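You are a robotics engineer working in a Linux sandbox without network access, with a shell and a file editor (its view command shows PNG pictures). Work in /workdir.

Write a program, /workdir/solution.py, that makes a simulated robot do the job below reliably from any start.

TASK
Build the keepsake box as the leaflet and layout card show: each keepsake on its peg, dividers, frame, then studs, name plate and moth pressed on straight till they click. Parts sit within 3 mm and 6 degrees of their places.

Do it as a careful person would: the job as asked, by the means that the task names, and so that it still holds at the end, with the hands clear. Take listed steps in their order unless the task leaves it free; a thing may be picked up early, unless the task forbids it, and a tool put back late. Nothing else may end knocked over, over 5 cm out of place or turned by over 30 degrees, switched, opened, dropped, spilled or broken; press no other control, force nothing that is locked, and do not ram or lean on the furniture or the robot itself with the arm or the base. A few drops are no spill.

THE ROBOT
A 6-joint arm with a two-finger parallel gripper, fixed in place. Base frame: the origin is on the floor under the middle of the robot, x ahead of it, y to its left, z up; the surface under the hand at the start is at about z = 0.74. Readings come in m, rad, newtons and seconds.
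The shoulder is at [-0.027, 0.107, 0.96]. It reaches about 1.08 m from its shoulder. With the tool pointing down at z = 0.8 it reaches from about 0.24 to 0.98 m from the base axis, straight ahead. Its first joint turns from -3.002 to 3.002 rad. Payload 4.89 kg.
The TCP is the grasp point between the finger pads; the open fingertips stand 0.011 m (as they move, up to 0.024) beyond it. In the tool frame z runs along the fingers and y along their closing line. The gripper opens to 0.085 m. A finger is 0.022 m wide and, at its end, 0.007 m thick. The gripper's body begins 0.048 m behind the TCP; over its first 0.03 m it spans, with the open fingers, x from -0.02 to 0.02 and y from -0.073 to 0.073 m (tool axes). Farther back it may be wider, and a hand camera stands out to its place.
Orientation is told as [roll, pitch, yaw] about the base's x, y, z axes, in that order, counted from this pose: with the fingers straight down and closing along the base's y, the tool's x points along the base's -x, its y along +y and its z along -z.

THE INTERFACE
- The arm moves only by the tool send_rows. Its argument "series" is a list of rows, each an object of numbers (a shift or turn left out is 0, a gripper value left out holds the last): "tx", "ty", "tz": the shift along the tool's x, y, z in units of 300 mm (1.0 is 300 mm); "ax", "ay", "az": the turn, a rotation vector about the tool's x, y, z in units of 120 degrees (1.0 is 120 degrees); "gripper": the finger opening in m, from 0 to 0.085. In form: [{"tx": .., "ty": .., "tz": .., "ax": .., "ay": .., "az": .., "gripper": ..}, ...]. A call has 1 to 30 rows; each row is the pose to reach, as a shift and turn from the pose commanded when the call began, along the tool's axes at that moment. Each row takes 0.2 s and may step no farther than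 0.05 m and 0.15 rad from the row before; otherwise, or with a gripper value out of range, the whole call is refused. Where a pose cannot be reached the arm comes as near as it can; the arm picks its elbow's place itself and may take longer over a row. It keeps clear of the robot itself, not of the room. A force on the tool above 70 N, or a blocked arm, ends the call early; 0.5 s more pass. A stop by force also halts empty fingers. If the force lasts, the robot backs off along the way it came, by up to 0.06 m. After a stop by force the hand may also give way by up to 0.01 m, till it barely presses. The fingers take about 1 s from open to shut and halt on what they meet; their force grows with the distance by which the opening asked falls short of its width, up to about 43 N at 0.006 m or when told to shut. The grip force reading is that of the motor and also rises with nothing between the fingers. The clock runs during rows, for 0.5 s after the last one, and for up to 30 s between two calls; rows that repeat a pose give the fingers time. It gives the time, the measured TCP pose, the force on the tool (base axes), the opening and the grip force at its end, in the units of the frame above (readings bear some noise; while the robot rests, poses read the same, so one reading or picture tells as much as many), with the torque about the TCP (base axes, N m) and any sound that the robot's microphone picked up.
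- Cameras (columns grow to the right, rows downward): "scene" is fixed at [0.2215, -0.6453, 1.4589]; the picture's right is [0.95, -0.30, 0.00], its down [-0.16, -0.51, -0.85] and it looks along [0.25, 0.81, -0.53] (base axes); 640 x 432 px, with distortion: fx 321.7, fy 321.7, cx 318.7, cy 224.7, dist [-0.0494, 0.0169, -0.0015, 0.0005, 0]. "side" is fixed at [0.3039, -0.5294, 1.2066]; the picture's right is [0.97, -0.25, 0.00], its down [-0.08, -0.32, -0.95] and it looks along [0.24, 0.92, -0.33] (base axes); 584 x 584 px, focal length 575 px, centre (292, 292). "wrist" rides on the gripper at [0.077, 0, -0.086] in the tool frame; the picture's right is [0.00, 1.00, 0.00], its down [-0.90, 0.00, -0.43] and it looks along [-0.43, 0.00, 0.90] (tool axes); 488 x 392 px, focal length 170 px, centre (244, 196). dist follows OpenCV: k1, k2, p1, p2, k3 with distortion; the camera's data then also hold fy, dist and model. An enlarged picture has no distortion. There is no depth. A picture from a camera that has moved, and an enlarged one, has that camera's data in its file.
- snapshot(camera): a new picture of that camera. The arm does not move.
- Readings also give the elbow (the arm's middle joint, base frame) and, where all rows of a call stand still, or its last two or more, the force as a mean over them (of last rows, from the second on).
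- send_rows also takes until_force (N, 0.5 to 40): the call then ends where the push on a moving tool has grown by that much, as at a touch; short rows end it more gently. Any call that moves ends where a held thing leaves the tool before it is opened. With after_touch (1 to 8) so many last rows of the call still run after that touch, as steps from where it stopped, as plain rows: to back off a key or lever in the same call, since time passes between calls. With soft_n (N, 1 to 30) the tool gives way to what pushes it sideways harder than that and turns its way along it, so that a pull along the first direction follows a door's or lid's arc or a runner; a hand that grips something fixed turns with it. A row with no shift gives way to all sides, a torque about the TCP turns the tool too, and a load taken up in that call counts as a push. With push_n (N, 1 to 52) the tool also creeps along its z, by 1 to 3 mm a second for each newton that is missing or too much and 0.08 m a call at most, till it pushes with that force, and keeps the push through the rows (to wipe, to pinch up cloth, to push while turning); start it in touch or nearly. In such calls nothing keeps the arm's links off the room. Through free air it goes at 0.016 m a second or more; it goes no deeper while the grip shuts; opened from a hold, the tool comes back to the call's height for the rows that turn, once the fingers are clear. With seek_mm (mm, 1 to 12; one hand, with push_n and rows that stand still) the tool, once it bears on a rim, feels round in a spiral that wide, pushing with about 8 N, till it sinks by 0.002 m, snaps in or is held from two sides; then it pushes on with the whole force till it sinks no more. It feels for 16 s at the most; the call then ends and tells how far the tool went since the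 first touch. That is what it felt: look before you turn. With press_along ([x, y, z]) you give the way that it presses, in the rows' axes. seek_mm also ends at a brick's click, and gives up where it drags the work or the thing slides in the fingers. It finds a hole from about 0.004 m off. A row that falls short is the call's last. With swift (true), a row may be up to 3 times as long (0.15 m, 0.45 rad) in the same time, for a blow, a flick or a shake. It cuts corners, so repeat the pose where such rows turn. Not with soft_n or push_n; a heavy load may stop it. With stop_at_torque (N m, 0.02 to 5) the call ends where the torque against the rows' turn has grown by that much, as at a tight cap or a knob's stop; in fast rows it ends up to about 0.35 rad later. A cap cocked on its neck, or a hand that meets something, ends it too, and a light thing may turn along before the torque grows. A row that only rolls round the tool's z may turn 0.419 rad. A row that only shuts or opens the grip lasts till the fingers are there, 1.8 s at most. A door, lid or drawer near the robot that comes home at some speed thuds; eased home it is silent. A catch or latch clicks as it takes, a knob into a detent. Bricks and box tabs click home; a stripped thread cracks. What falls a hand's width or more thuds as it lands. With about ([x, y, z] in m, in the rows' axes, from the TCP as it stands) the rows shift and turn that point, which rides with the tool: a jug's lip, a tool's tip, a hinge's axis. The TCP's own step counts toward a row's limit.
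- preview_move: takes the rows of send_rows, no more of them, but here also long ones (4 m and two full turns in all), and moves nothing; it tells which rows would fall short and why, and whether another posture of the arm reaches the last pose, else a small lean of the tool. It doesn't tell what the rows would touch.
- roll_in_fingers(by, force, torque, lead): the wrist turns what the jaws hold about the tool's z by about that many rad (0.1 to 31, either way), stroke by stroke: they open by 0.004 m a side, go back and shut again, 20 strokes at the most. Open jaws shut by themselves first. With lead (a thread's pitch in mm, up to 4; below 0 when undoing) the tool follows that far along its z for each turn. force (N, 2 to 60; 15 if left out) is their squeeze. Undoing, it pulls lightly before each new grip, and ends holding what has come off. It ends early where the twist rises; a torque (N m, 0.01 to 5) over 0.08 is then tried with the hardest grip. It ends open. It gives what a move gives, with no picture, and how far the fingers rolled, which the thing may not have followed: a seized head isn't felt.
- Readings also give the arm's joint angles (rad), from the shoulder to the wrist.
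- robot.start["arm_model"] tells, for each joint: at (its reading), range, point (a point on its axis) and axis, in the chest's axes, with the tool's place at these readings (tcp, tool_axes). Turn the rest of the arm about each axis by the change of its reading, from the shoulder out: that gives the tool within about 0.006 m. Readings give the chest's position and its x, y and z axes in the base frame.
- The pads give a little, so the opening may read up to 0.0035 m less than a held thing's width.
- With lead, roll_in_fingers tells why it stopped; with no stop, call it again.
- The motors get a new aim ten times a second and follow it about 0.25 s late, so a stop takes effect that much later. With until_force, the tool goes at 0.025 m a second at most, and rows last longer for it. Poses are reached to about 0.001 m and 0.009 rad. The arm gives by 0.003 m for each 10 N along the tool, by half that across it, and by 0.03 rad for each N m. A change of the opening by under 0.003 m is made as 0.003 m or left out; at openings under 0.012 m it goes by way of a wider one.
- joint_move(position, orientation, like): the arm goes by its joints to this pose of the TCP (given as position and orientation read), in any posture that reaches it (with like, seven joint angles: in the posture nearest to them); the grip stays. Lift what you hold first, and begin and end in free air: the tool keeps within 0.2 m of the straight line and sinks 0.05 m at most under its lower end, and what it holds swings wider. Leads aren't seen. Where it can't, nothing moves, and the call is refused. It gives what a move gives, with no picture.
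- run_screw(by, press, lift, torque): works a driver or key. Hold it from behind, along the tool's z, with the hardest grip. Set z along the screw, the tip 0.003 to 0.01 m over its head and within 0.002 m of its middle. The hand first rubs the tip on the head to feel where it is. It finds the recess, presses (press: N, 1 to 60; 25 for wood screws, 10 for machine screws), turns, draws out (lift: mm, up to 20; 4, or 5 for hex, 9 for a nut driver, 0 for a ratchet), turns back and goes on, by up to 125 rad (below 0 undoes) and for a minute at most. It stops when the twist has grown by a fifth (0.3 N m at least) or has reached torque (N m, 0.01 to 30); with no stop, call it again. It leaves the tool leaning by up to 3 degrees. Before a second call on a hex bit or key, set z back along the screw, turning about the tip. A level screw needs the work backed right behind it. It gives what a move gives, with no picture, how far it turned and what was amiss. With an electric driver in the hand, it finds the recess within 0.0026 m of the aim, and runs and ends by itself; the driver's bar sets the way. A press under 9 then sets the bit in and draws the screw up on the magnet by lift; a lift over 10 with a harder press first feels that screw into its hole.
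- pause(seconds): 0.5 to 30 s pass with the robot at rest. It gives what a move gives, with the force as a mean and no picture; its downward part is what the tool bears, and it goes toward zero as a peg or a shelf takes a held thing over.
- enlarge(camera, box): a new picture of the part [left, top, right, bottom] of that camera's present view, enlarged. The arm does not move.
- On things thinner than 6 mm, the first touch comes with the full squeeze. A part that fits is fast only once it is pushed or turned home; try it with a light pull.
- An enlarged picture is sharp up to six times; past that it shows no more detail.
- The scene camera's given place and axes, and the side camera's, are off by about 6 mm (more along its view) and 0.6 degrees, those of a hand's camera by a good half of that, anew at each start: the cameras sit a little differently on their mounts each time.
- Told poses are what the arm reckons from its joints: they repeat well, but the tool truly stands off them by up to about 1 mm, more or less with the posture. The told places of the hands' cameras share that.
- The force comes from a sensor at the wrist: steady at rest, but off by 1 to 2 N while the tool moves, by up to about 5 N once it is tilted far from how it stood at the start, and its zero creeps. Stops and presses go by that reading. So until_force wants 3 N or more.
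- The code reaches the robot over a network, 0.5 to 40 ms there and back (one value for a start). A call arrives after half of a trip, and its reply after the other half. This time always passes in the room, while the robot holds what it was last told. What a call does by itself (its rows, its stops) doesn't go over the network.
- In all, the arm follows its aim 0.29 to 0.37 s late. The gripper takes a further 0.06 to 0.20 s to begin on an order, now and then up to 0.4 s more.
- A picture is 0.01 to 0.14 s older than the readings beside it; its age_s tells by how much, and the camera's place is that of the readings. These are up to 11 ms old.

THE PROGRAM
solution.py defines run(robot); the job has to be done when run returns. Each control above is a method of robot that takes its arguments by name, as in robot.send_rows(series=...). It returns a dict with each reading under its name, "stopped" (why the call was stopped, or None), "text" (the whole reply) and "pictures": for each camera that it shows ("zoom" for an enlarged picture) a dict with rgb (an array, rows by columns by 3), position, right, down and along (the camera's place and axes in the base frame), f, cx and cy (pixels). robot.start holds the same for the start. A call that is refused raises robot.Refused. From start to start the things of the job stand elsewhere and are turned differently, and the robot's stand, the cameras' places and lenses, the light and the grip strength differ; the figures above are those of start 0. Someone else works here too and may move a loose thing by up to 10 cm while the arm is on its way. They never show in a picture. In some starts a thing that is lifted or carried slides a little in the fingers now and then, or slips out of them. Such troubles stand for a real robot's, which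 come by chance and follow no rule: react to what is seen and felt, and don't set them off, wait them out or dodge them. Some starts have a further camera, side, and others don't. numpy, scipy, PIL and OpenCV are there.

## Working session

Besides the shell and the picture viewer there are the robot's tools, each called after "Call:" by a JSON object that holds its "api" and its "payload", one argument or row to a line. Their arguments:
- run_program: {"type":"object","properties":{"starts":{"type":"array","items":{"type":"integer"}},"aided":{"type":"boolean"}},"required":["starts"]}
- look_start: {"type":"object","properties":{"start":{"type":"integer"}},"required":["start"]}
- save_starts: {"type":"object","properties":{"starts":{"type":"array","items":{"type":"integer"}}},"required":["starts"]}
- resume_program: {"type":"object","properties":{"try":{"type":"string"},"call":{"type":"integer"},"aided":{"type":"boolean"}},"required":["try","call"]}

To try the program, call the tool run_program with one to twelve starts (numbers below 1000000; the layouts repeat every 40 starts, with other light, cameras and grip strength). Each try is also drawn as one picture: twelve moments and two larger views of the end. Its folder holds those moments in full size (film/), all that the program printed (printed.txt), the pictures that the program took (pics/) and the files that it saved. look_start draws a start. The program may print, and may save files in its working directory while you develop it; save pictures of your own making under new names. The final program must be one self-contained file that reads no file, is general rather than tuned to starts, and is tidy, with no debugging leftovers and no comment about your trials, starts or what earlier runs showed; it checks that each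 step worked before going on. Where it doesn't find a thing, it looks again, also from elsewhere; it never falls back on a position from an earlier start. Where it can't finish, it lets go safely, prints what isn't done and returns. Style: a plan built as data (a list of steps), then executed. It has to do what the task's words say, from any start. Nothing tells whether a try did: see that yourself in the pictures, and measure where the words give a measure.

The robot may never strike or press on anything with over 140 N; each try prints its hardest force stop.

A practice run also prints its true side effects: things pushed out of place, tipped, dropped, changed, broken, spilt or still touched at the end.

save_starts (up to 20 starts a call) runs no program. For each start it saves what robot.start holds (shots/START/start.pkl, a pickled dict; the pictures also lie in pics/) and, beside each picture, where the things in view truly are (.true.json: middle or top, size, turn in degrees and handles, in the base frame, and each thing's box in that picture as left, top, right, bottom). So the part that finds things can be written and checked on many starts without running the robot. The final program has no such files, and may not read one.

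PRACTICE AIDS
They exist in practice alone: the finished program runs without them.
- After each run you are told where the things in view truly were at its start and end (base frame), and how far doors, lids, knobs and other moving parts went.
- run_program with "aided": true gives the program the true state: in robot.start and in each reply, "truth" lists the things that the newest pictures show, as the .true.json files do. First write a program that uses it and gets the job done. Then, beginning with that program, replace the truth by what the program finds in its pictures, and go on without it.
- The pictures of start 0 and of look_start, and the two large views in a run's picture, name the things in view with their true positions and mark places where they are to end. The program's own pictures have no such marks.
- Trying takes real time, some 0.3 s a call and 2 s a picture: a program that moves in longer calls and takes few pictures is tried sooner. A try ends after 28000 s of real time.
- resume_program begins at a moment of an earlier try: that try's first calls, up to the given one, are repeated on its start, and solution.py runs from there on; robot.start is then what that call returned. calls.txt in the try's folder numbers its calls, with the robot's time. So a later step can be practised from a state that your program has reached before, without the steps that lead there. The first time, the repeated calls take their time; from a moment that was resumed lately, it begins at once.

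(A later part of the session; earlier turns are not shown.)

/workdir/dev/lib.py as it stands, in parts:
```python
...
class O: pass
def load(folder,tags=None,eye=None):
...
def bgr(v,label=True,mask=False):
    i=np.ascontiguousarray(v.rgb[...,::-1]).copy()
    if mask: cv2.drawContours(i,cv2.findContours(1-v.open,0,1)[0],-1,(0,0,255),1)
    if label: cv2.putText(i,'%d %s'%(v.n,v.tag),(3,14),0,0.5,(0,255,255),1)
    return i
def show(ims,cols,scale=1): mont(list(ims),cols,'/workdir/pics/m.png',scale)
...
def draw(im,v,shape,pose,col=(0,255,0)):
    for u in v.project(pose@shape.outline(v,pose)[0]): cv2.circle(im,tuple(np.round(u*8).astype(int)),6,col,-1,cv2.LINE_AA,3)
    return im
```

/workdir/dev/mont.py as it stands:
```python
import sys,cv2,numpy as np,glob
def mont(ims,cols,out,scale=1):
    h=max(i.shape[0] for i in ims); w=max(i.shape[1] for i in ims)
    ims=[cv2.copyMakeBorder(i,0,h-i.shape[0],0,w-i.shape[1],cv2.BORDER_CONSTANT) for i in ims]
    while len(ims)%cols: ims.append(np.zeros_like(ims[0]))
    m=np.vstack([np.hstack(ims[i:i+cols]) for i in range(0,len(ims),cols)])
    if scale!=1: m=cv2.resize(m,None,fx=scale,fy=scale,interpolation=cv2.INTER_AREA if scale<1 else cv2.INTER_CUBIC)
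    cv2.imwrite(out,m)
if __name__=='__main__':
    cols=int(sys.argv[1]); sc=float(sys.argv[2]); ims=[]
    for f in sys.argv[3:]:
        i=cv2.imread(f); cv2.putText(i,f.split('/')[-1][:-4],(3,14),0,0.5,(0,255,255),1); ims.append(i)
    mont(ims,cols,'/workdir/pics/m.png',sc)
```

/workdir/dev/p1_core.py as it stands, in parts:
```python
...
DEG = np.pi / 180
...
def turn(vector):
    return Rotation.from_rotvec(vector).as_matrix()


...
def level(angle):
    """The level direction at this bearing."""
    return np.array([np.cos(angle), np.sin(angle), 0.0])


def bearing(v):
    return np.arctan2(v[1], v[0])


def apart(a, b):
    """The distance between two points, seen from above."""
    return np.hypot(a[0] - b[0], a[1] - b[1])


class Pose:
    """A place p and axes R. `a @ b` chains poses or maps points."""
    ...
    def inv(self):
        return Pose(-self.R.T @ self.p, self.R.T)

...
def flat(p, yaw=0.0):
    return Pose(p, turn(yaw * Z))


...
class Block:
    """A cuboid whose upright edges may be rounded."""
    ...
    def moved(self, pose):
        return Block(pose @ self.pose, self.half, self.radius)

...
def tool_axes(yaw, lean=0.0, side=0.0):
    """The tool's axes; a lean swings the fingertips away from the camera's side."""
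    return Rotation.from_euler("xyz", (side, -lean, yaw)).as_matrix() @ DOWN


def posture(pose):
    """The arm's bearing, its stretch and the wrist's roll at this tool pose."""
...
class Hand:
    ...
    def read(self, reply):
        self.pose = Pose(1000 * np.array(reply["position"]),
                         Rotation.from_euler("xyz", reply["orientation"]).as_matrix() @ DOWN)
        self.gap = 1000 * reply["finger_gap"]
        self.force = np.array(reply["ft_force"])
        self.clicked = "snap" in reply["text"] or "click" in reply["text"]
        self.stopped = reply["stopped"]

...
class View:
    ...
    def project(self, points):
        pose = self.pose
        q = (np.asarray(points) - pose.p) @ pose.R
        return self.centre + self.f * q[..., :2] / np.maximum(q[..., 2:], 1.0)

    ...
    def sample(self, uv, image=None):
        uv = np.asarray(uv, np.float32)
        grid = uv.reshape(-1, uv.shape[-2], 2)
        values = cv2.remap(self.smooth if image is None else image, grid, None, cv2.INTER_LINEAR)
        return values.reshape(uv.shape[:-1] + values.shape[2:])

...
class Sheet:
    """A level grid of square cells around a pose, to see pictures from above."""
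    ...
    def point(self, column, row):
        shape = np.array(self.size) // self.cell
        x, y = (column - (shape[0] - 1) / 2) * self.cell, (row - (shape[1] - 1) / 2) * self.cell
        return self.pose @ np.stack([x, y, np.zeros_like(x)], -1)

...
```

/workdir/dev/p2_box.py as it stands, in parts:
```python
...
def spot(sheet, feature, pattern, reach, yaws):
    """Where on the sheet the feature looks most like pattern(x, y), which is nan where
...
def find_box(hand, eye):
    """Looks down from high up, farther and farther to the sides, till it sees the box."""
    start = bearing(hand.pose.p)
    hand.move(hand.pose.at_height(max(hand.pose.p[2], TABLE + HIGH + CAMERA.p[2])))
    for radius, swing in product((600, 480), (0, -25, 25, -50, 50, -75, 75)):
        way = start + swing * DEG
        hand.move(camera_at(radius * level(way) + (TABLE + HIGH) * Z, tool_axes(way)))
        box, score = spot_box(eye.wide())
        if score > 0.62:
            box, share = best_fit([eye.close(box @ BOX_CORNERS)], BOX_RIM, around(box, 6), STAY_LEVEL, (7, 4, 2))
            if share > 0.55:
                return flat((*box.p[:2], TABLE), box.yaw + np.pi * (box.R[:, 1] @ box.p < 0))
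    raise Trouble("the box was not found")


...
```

```bash
cd /workdir; sed -i 's/if score > 0.62:/if score > 0.5:/; s/if share > 0.55:/if share > 0.6:/' dev/p2_box.py
cat > dev/p3_table.py <<'E'
# ---------------------------------------------------------------- telling things from the table

def tones(rgb):
    """Colours as brightness, warmth and greenness; a change of light only adds to them."""
    r, g, b = np.moveaxis(np.log(np.asarray(rgb, np.float32) + 6), -1, 0)
    return np.stack([(r + g + b) / 3, r - b, g - (r + b) / 2], -1)


def disc(radius):
    return cv2.getStructuringElement(cv2.MORPH_ELLIPSE, (2 * int(radius) + 1,) * 2)


def against_table(colours, shown, table_tone, cell):
    """The tones counted from those of the bare table nearby, and where they stand out."""
    tone = tones(colours)
    bare = shown & (np.linalg.norm(tone[..., 1:] - table_tone[1:], axis=2) < 0.11)
    if bare.sum() < 100:
        return tone - table_tone, shown
    ground = np.median(tone[bare], axis=0)
    bare &= np.abs(tone[..., 0] - ground[0]) < 0.5
    for width in (40, 14):
        size = tuple(max(2, int(n * cell / 4)) for n in bare.shape[::-1])
        sums = np.dstack([(tone - ground) * bare[..., None], bare]).astype(np.float32)
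        sums = cv2.GaussianBlur(cv2.resize(sums, size, interpolation=cv2.INTER_AREA), (0, 0), width / 4)
        sums = cv2.resize(sums, bare.shape[::-1])
        ground = ground + sums[..., :3] / (sums[..., 3:] + 0.02)
        differs = tone - ground
        hue = np.linalg.norm(differs[..., 1:], axis=2)
        bare = shown & (hue < 0.09) & (differs[..., 0] < 0.18) & (differs[..., 0] > -0.3)
    return differs, shown & ((hue > 0.13) | (differs[..., 0] > 0.2) | (differs[..., 0] < -0.5))


E
python3 - <<'E'
exec(open('/workdir/dev/lib.py').read())
def getbox(f):
    b=pickle.load(open(f+'/box2.pkl','rb')); e=O(); e.error=Pose(b['ep'],b['eR']); return Pose(b['p'],b['R']),e
ims=[]
for f in sorted(glob.glob('runs/015_*')):
    box,e=getbox(f); V=load(f,['survey'],e)[1::2]
    ring=box@np.array([(x,y,0) for x in np.linspace(-150,150,30) for y in (-130,130)])
    tt=np.median(tones(V[0].sample(V[0].project(ring))),0); print(f,tt)
    for k,c in ((5,(330,-30)),(3,(0,170)),):
        v=V[k]; sh=Sheet(box@Pose((*c,10)),(440,250),1.0); col,shown=sh.draw(v)
        d,fg=against_table(col,shown,tt,1.0)
        im=np.ascontiguousarray(np.clip(col*1.3,0,255)[...,::-1].astype(np.uint8))
        cv2.drawContours(im,cv2.findContours(fg.astype(np.uint8),1,1)[0],-1,(0,0,255),1); ims.append(im)
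show(ims,4)
E
```

```text
runs/015_start0 [ 4.52 -0.05  0.04]
runs/015_start1 [ 4.49 -0.09  0.04]
runs/015_start10 [ 4.35 -0.07 -0.  ]
runs/015_start14 [ 4.28 -0.12  0.03]
runs/015_start15 [ 4.39 -0.05  0.03]
runs/015_start19 [ 4.5  -0.08  0.02]
runs/015_start5 [ 4.43 -0.03  0.05]
runs/015_start8 [ 4.32 -0.15  0.02]
```

View /workdir/pics/m.png

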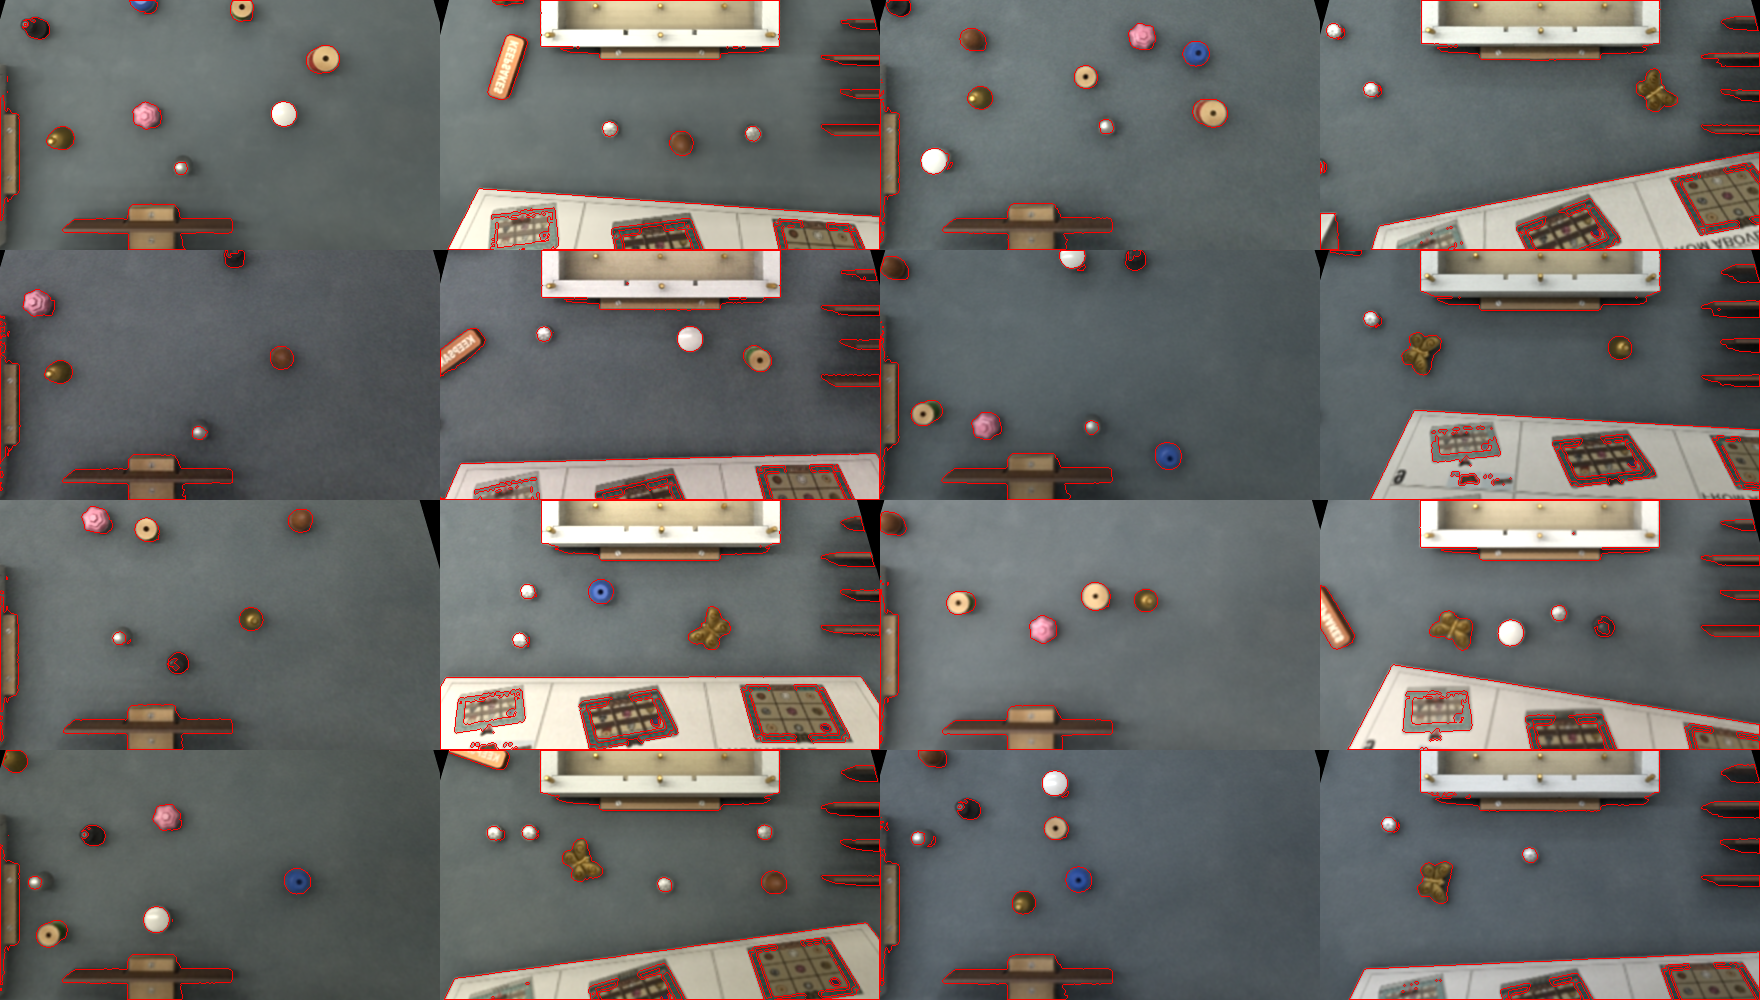

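```bash
cd /workdir; cat >> dev/p3_table.py <<'E'
@dataclass(eq=False)
class Blob:
    """A small thing seen on the table, not yet named."""
    pose: Pose
    size: np.ndarray
    area: float
    tone: np.ndarray
    slant: float
    is_not: set = field(default_factory=set)

    def block(self):
        half = np.maximum(self.size / 2, 10)
        return Block(self.pose, np.r_[half, 19], 0.8 * half.min())


def find_blobs(view, sheet, differs, stands_out, usable):
    """The small patches that stand out and lie well inside the usable part of the sheet."""
    mask = cv2.morphologyEx(stands_out.astype(np.uint8), cv2.MORPH_CLOSE, disc(1.5 / sheet.cell))
    mask = cv2.morphologyEx(mask, cv2.MORPH_OPEN, disc(2 / sheet.cell))
    inside = cv2.erode(usable.astype(np.uint8), disc(2), borderValue=0)
    blobs = []
    for contour in cv2.findContours(mask, cv2.RETR_EXTERNAL, cv2.CHAIN_APPROX_NONE)[0]:
        area = cv2.contourArea(contour) * sheet.cell ** 2
        if not 60 < area < 2200 or not inside[contour[:, 0, 1], contour[:, 0, 0]].all():
            continue
        patch = cv2.drawContours(np.zeros_like(mask), [contour], 0, 1, -1) > 0
        points = sheet.point(*np.nonzero(patch)[::-1])
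        middle = points.mean(0)
        pose = flat(middle, bearing(np.linalg.eigh(np.cov(points[:, :2].T))[1][:, 1]))
        size = np.ptp(pose.inv() @ points, axis=0)[:2]
        if size[0] < 80 and size[1] > 7:
            blobs.append(Blob(pose, size, area, differs[patch].mean(0), apart(middle, view.pose.p) / (view.pose.p - middle)[2]))
    return blobs


def find_boards(sheet, bare):
    """The leaflet and the card: long straight feet of big things that face the robot."""
    covered = cv2.morphologyEx(1 - bare, cv2.MORPH_OPEN, disc(12 / sheet.cell))
    boards = []
    for contour in cv2.findContours(covered, cv2.RETR_LIST, cv2.CHAIN_APPROX_NONE)[0]:
        corners = sheet.point(*cv2.approxPolyDP(contour, 7 / sheet.cell, True)[:, 0].T)
        for b, a in zip(corners, np.roll(corners, 1, 0)):
            foot = flat((a + b) / 2, bearing(a - b))
            x, y, _ = sheet.pose.inv() @ foot.p
            if apart(a, b) > 170 and foot.R[:, 0] @ sheet.pose.R[:, 0] > 0.75 and 0 < y < 220:
                half = apart(a, b) / 2 + 5
                boards.append(block((-half, half), (0, 300), (-25, 0)).moved(foot @ Pose(R=turn(BOARD_SLOPE * X))))
                boards.append(block((-half, half), (0, 200), (0, 4)).moved(foot))
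    return boards


def frame_pattern(x, y):
    out = np.maximum(np.abs(x) - 111, np.abs(y) - 91)
    return np.where((out < 14) & (out > -40), (out < 0) & (out > -22), np.nan)


def rack_pattern(x, y):
    slot = np.abs(y[..., None] - RACK_SLOTS).min(-1) < 4
    return np.where((np.abs(x) < 78) & (np.abs(y) < 85), np.where((np.abs(x) < 22) & (np.abs(y) < 66), 1, 0.8 * slot), np.nan)


def tealness(differs):
    return np.clip(-differs[..., 1], 0, 0.3) * (differs[..., 2] > 0.1)


BOARD_SLOPE = 64 * DEG
RACK_SLOTS = np.array([-52.5, -17.5, 17.5, 52.5])
E
python3 - <<'E'
exec(open('/workdir/dev/lib.py').read())
import time
def getbox(f):
    b=pickle.load(open(f+'/box2.pkl','rb')); e=O(); e.error=Pose(b['ep'],b['eR']); return Pose(b['p'],b['R']),e
ims=[]
for f in sorted(glob.glob('runs/015_*')):
    t=time.time()
    box,e=getbox(f); W=load(f,['survey'],e); V=W[1::2]
    ring=box@np.array([(x,y,0) for x in np.linspace(-150,150,30) for y in (-130,130)])
    tt=np.median(tones(V[0].sample(V[0].project(ring))),0)
    sh=Sheet(box@Pose((0,120,0)),(1400,800),2.0); bare=0; near=1e9; D=0
    P=sh.point(*np.meshgrid(*(np.arange(s//sh.cell) for s in sh.size)))
    for v in W[::2]:
        col,shown=sh.draw(v); d,fg=against_table(col,shown,tt,2.0)
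        bare=bare|cv2.morphologyEx((shown&~fg).astype(np.uint8),cv2.MORPH_OPEN,disc(3))
        dist=np.linalg.norm(P-v.pose.p,axis=2)+1e4*~shown; D=np.where((dist<near)[...,None],d,D); near=np.minimum(near,dist)
    n,lab,st,_=cv2.connectedComponentsWithStats(bare); bare=(lab==1+np.argmax(st[1:,4])).astype(np.uint8)
    B=find_boards(sh,bare)
    fr,s1=spot(sh,tealness(D),frame_pattern,165,np.arange(0,180,3)*DEG)
    rk,s2=spot(sh,np.clip(D[...,1],0,0.6),rack_pattern,120,np.arange(0,180,3)*DEG)
    print(f[9:],len(B),box.inv()@fr.p,round(s1,2),box.inv()@rk.p,round((rk.yaw-box.yaw)/DEG),round(s2,2),round(time.time()-t,1))
    im=bgr(W[6])
    for b in B:
        c=W[6].project(b.corners()).astype(int)
        for i,j in ((1,5),(1,3),(5,7),(3,7)): cv2.line(im,tuple(c[i]),tuple(c[j]),(0,255,0),1)
    ims+=[cv2.resize(cv2.cvtColor(bare[::-1]*255,8),(488,279)),im]
show(ims,4,0.9)
E
```

```text
start0 4 [-355.  -41.    0.] 0.91 [263. 125.   0.] 0 0.83 1.9
start1 4 [-377.   -9.    0.] 0.93 [263. 123.   0.] 0 0.81 1.9
start10 4 [-267.  -69.    0.] 0.92 [263. 125.   0.] 0 0.81 1.9
start14 4 [-281.  -57.    0.] 0.91 [263. 123.   0.] 0 0.83 1.9
start15 4 [-379.  -35.    0.] 0.9 [263. 123.   0.] 0 0.82 1.9
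start19 4 [-331.  -49.    0.] 0.91 [263. 125.   0.] 0 0.82 1.9
start5 4 [-383.  -57.    0.] 0.9 [263. 121.   0.] 0 0.82 2.0
start8 4 [-299.  -61.    0.] 0.91 [263. 121.   0.] 0 0.81 1.8
```

View /workdir/pics/m.png

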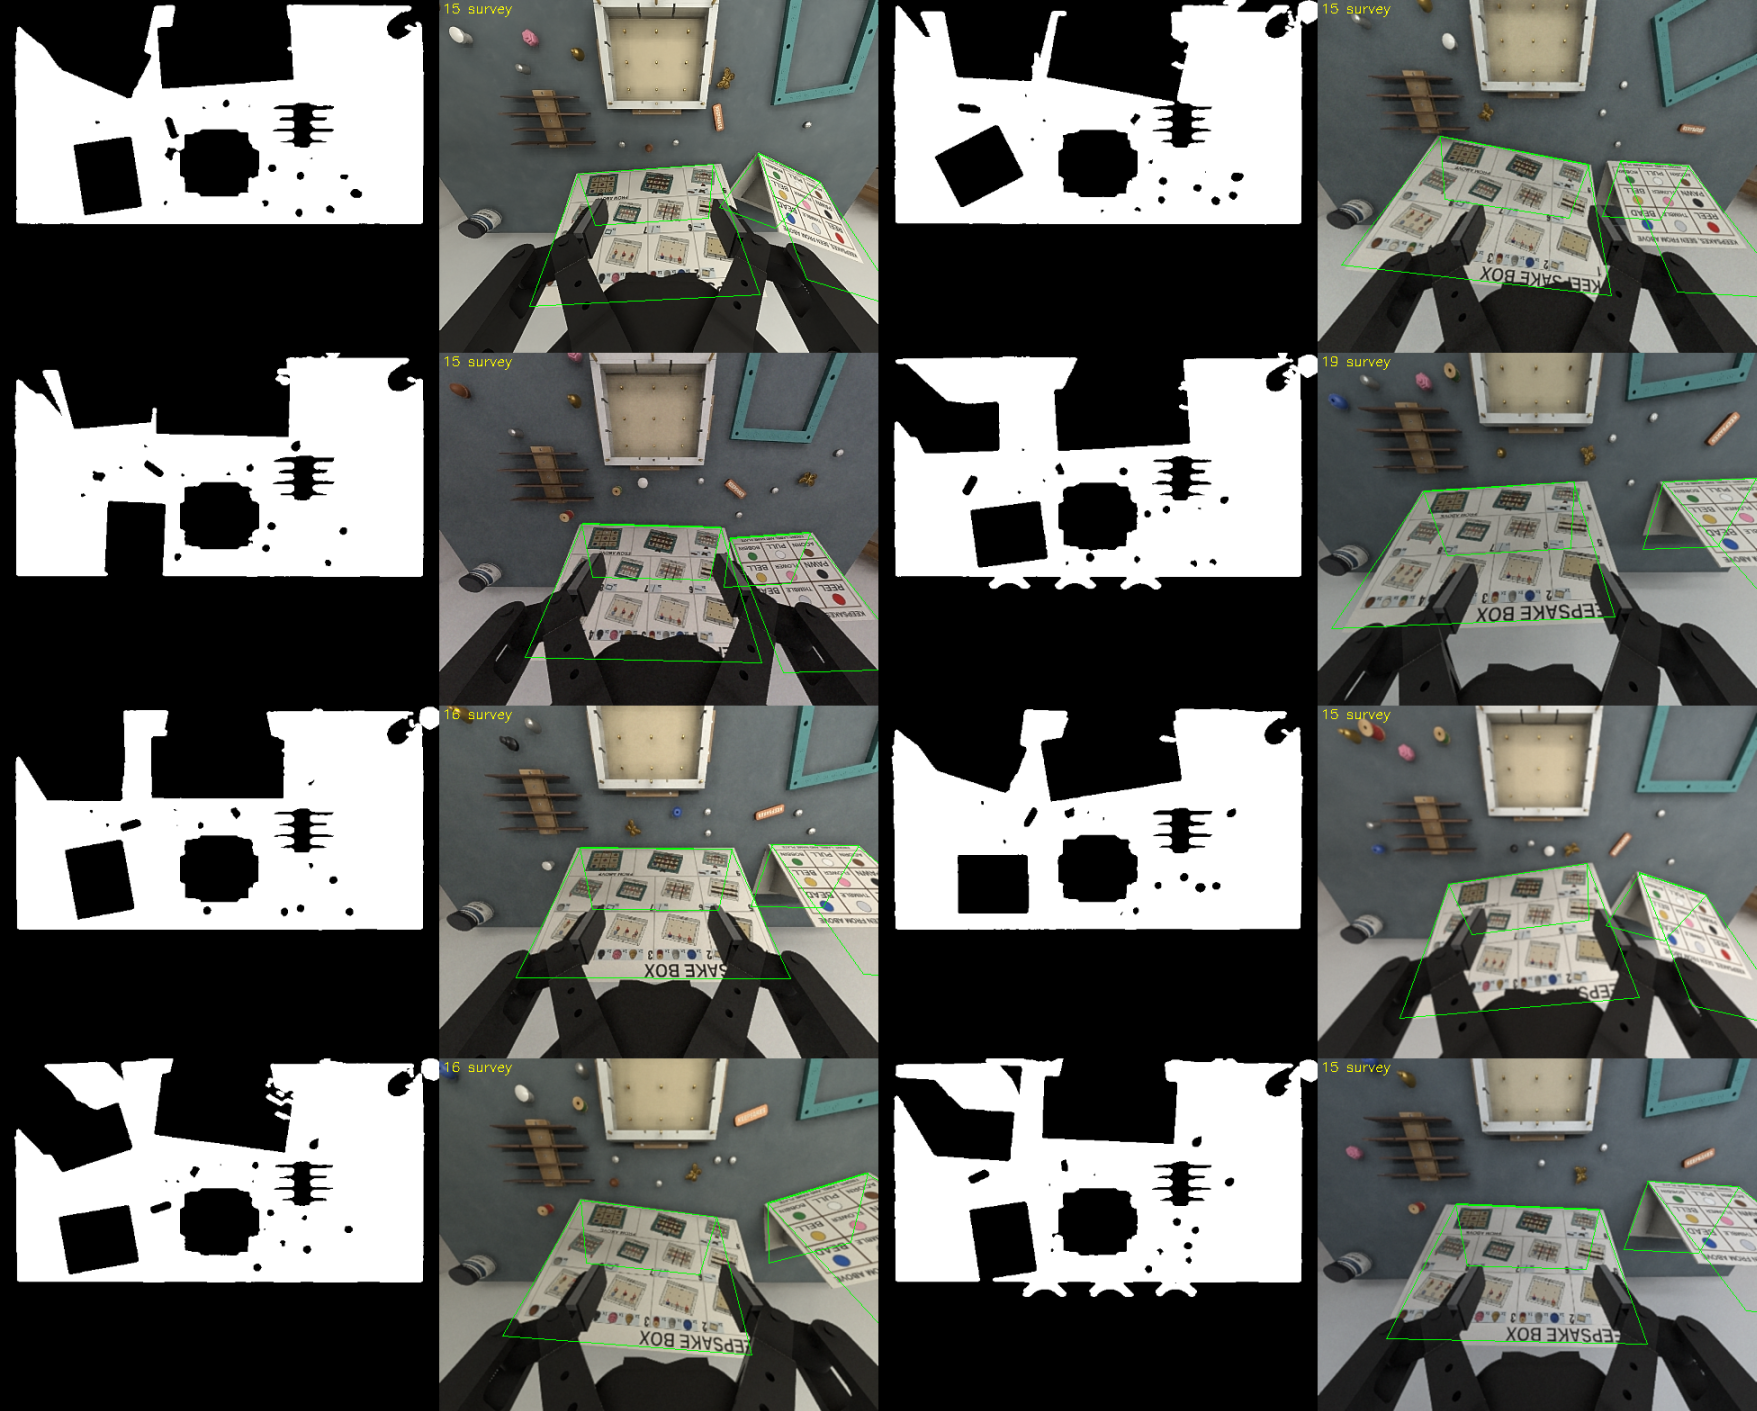

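```bash
cd /workdir; python3 - <<'E'
s=open('dev/p3_table.py').read()
a=s.index('def find_boards'); b=s.index('def frame_pattern')
s=s[:a]+'''def find_boards(sheet, bare, differs):
    """The leaflet and the card: long straight feet of big pale things that face the robot."""
    depth = int(60 / sheet.cell)
    hides = cv2.dilate(bare, np.ones((depth, 1)), anchor=(0, 0)) == 0
    pale = cv2.dilate(differs[..., 0], np.ones((6, 1)), anchor=(0, 0)) > 0.3
    rows, columns = np.nonzero((bare[:-1] > 0) & hides[1:] & pale[1:])
    feet = sheet.point(columns, rows)
    feet = feet[(sheet.pose.inv() @ feet)[:, 1] > 0]
    boards = []
    while len(feet):
        lines = [flat(p, sheet.pose.yaw + a * DEG) for p in feet[::10] for a in range(-36, 37)]
        line = max(lines, key=lambda line: (np.abs((feet - line.p) @ line.R[:, 1]) < 3).sum())
        x, y, _ = (line.inv() @ feet).T
        run = np.sort(x[np.abs(y) < 5])
        run = max(np.split(run, 1 + np.flatnonzero(np.diff(run) > 40)), key=len)
        if len(run) * sheet.cell < 120:
            break
        feet = feet[(np.abs(y) > 12) | (x < run[0]) | (x > run[-1])]
        ends = (run[0] - 5, run[-1] + 5)
        boards += [block(ends, (0, 300), (-25, 0)).moved(line @ Pose(R=turn(BOARD_SLOPE * X))),
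                   block(ends, (0, 200), (0, 4)).moved(line)]
    return boards


'''+s[b:]
open('dev/p3_table.py','w').write(s)
E
cat >> dev/lib.py <<'E'
def getbox(f):
    b=pickle.load(open(f+'/box2.pkl','rb')); e=O(); e.error=Pose(b['ep'],b['eR']); return Pose(b['p'],b['R']),e
def truth(n):
    T={}
    for f in glob.glob(f'/workdir/shots/{n}/pics/*.true.json'):
        for t in json.load(open(f))['things']: T[(t['name'],tuple(t['centre']))]=t
    return [(t['name'].split()[-1] if 'divider' not in t['name'] else t['name'].split()[0],np.array(t['centre'])*1000,t['yaw']) for t in T.values()]
E
python3 - <<'E'
exec(open('/workdir/dev/lib.py').read())
import time,collections
F=collections.defaultdict(list)
for f in sorted(glob.glob('runs/015_*')):
    box,e=getbox(f); W=load(f,['survey'],e); V=W[1::2]; T=truth(int(f.split('start')[1]))
    ring=box@np.array([(x,y,0) for x in np.linspace(-150,150,30) for y in (-130,130)])
    tt=np.median(tones(V[0].sample(V[0].project(ring))),0)
    sh=Sheet(box@Pose((0,120,0)),(1400,800),2.0); bare=0; near=1e9; D=0
    P=sh.point(*np.meshgrid(*(np.arange(s//sh.cell) for s in sh.size)))
    for v in W[::2]:
        col,shown=sh.draw(v); d,fg=against_table(col,shown,tt,2.0)
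        bare=bare|cv2.morphologyEx((shown&~fg).astype(np.uint8),cv2.MORPH_OPEN,disc(3))
        dist=np.linalg.norm(P-v.pose.p,axis=2)+1e4*~shown; D=np.where((dist<near)[...,None],d,D); near=np.minimum(near,dist)
    t=time.time(); B=find_boards(sh,bare,D)
    print(f[9:],[((box.inv()@b.pose.p)[:2].round().tolist(),round(b.half[0]*2),round((b.pose.yaw-box.yaw)/DEG)) for b in B[1::2]],round(time.time()-t,1))
    for v in V:
        s=Sheet(flat((*v.pose.p[:2],box.p[2]+10),box.yaw),(600,600),1.0); col,shown=s.draw(v); d,fg=against_table(col,shown,tt,1.0)
        for b in find_blobs(v,s,d,fg,shown):
            n,p,_=min(T,key=lambda t:apart(t[1],b.pose.p)); e_=apart(p,b.pose.p)
            if e_>18: n='plate' if b.size[0]>55 else 'moth' if b.area>600 else 'stud' if b.area<300 and b.tone[0]>0.2 else 'other'; e_=0
            F[n].append([*b.tone,np.sqrt(b.area),*b.size,e_,b.slant])
            if n=='other': print('  other',box.inv()@b.pose.p,b.size,b.tone)
for n,a in F.items():
    a=np.array(a); print('%8s %2d'%(n,len(a)),a.mean(0),a.std(0)[:6],a[:,6].max().round(1))
E
```

```text
start0 [([426.0, 603.0], 428, 0), ([136.0, 358.0], 186, 4), ([-361.0, 345.0], 256, -24)] 0.3
start1 [([333.0, 601.0], 138, 0), ([-325.0, 367.0], 249, -4)] 0.3
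start10 [([493.0, 605.0], 226, 0), ([-350.0, 385.0], 255, 5), ([131.0, 352.0], 192, -2)] 0.3
start14 [([-480.0, 603.0], 328, 0), ([-438.0, 301.0], 246, 2), ([196.0, 323.0], 186, 3), ([416.0, 601.0], 292, 0), ([-42.0, 311.0], 184, 1)] 0.4
start15 [([396.0, 601.0], 500, 0), ([-433.0, 316.0], 246, 1), ([112.0, 325.0], 192, 0), ([-474.0, 603.0], 180, 0)] 0.4
  other [-115.12  307.2    10.  ] [13.23  9.95] [-0.79  0.32  0.02]
start19 [([530.0, 603.0], 208, 0), ([155.0, 362.0], 189, 9), ([-375.0, 373.0], 250, -18)] 0.3
start5 [([498.0, 603.0], 252, 0), ([-453.0, 603.0], 214, 0), ([133.0, 330.0], 192, -8), ([-429.0, 285.0], 229, 19), ([209.0, 600.0], 220, 2), ([-109.0, 364.0], 168, -8)] 0.5
start8 [([-503.0, 603.0], 278, 0), ([545.0, 604.0], 214, -1), ([156.0, 352.0], 188, -2), ([-395.0, 301.0], 253, -4)] 0.4
   plate 14 [ 0.2   0.55 -0.04 38.55 68.18 24.18  0.    0.38] [0.08 0.03 0.   0.9  1.21 1.36] 0.0
    moth 17 [-0.25  0.79  0.14 31.94 43.03 32.11  0.    0.39] [0.04 0.04 0.01 0.6  0.83 0.7 ] 0.0
    bell 15 [-0.33  0.7   0.14 21.42 26.62 23.33  2.65  0.32] [0.08 0.02 0.01 0.77 2.42 0.54] 3.9
    pawn 13 [-0.81  0.09 -0.02 15.58 23.49 15.88  4.31  0.36] [0.09 0.01 0.   2.73 2.84 4.55] 6.1
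    stud 73 [ 0.44  0.13 -0.01 13.22 16.62 14.63  1.13  0.44] [0.07 0.01 0.   0.53 1.53 0.52] 4.4
   acorn 11 [-0.32  0.68 -0.04 21.91 27.64 23.41  0.86  0.37] [0.11 0.03 0.   0.8  2.19 0.32] 1.8
 thimble 17 [ 0.41  0.14 -0.01 12.47 15.79 13.79  2.34  0.3 ] [0.09 0.01 0.   1.21 2.6  0.58] 5.1
  flower 13 [ 0.27  0.33 -0.25 24.61 30.43 27.41  0.86  0.31] [0.07 0.02 0.02 0.73 1.79 0.72] 2.2
    pull 11 [ 0.75  0.13 -0.01 23.18 28.83 25.89  2.43  0.28] [0.07 0.01 0.   0.48 1.87 0.36] 4.6
    reel  8 [ 0.28  0.54 -0.01 27.93 35.46 28.68  2.4   0.28] [0.05 0.06 0.03 2.08 3.97 0.66] 3.4
  bobbin 15 [ 0.18  0.47  0.07 23.36 30.18 23.65  1.41  0.36] [0.06 0.02 0.03 1.46 3.16 0.46] 2.7
    bead 11 [-0.08 -0.6  -0.1  23.37 28.4  25.64  0.93  0.31] [0.04 0.07 0.01 0.64 1.64 0.64] 2.5
   other  1 [-0.79  0.32  0.02  9.57 13.23  9.95  0.    0.76] [0. 0. 0. 0. 0. 0.] 0.0
```

```bash
cd /workdir; python3 - <<'E'
s=open('dev/p3_table.py').read()
s=s.replace("feet = feet[(sheet.pose.inv() @ feet)[:, 1] > 0]","feet = feet[np.abs((sheet.pose.inv() @ feet)[:, 1] - 150) < 150]")
s=s.replace("disc(1.5 / sheet.cell))","disc(2.5 / sheet.cell))").replace("(differs[..., 0] < -0.5))","(differs[..., 0] < -0.45))")
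s=s.replace('''def find_boards(''','''def overview(sheet, views, table_tone):
    """Joins views: where bare table was seen, and the tones in the nearest view."""
    points = sheet.point(*np.meshgrid(*(np.arange(s // sheet.cell) for s in sheet.size)))
    bare, nearest, joined = np.zeros(points.shape[:2], np.uint8), np.inf, 0
    for view in views:
        colours, shown = sheet.draw(view)
        differs, stands_out = against_table(colours, shown, table_tone, sheet.cell)
        bare |= cv2.morphologyEx((shown & ~stands_out).astype(np.uint8), cv2.MORPH_OPEN, disc(3))
        distance = np.linalg.norm(points - view.pose.p, axis=2) + 1e4 * ~shown
        joined = np.where((distance < nearest)[..., None], differs, joined)
        nearest = np.minimum(nearest, distance)
    _, labels, stats, _ = cv2.connectedComponentsWithStats(bare)
    return bare & (stats[labels, cv2.CC_STAT_AREA] * sheet.cell ** 2 > 10000), joined


def find_boards(''')
open('dev/p3_table.py','w').write(s)
E
python3 - <<'E'
exec(open('/workdir/dev/lib.py').read())
for f in sorted(glob.glob('runs/015_*')):
    box,e=getbox(f); W=load(f,['survey'],e); V=W[1::2]
    ring=box@np.array([(x,y,0) for x in np.linspace(-150,150,30) for y in (-130,130)])
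    tt=np.median(tones(V[0].sample(V[0].project(ring))),0)
    sh=Sheet(box@Pose((0,120,0)),(1400,800),2.0); bare,D=overview(sh,W[::2],tt)
    B=find_boards(sh,bare,D)
    print(f[9:],[((box.inv()@b.pose.p)[:2].round().tolist(),round(b.half[0]*2),round((b.pose.yaw-box.yaw)/DEG)) for b in B[1::2]])
# reach of dividers, all seen starts
for n in range(20):
    T=truth(n); out=[]
    far=max((t for t in T if t[0]=='long'),key=lambda t:np.hypot(*t[1][:2])); 
    def st(off,lean,side=0):
        yaw=far[2]*DEG; sgn=1 if level(yaw)@far[1]>0 else -1
        yaw+=np.pi*(sgn<0); p=far[1]*[1,1,0]+787*Z-off*level(yaw)
        return round(posture(Pose(p,tool_axes(yaw,lean*DEG,side*DEG)))[1])
    print(n,far[1][:2],[st(*a) for a in ((0,0),(50,0),(0,20),(0,35),(50,20),(50,35),(0,0,4),(0,0,-4))], 'far part', max(round(posture(Pose(t[1]*[1,1,0]+765*Z,tool_axes(bearing(t[1]))))[1]) for t in T if t[0] not in('long','short')))
E
```

```text
start0 [([17.0, 350.0], 425, 4), ([-360.0, 345.0], 260, -23)]
start1 [([64.0, 330.0], 410, -11), ([-325.0, 367.0], 249, -4)]
start10 [([11.0, 356.0], 430, -1), ([-351.0, 387.0], 257, 5)]
start14 [([78.0, 318.0], 426, 2), ([-439.0, 303.0], 248, 2)]
start15 [([2.0, 323.0], 408, 1), ([-432.0, 317.0], 248, 0)]
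start19 [([39.0, 346.0], 425, 9), ([-375.0, 372.0], 245, -18)]
start5 [([18.0, 346.0], 424, -8), ([-428.0, 286.0], 230, 18)]
start8 [([36.0, 355.0], 426, -2), ([-395.0, 301.0], 253, -4)]
0 [855. 414.] [789, 775, 767, 757, 757, 750, 773, 806] far part 787
1 [926. 272.] [801, 779, 765, 747, 746, 731, 785, 816] far part 730
2 [890. 449.] [837, 824, 816, 806, 807, 799, 820, 854] far part 787
3 [926. 343.] [825, 806, 794, 779, 779, 766, 809, 841] far part 794
4 [890. 449.] [837, 824, 816, 806, 807, 799, 820, 854] far part 925
5 [784. 414.] [726, 715, 707, 699, 700, 695, 710, 744] far part 806
6 [961. 378.] [871, 853, 841, 827, 827, 815, 855, 887] far part 792
7 [855. 414.] [789, 775, 767, 757, 757, 750, 773, 806] far part 899
8 [ 449. -678.] [674, 662, 654, 647, 648, 644, 657, 691] far part 765
9 [926. 414.] [853, 838, 828, 816, 816, 807, 837, 870] far part 781
10 [925. 343.] [824, 805, 793, 778, 778, 766, 808, 840] far part 862
11 [890. 379.] [806, 789, 779, 766, 767, 756, 789, 822] far part 890
12 [820. 378.] [741, 727, 717, 707, 707, 699, 725, 758] far part 816
13 [890. 308.] [778, 758, 746, 730, 730, 717, 762, 794] far part 809
14 [890. 237.] [756, 733, 718, 699, 698, 682, 741, 771] far part 734
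15 [784. 414.] [726, 715, 707, 699, 700, 695, 710, 744] far part 826
16 [961. 308.] [846, 824, 811, 794, 794, 779, 830, 861] far part 809
17 [855. 414.] [789, 775, 767, 757, 757, 750, 773, 806] far part 859
18 [820. 449.] [776, 764, 757, 750, 751, 746, 759, 793] far part 835
19 [820. 449.] [776, 764, 757, 750, 751, 746, 759, 793] far part 870
```

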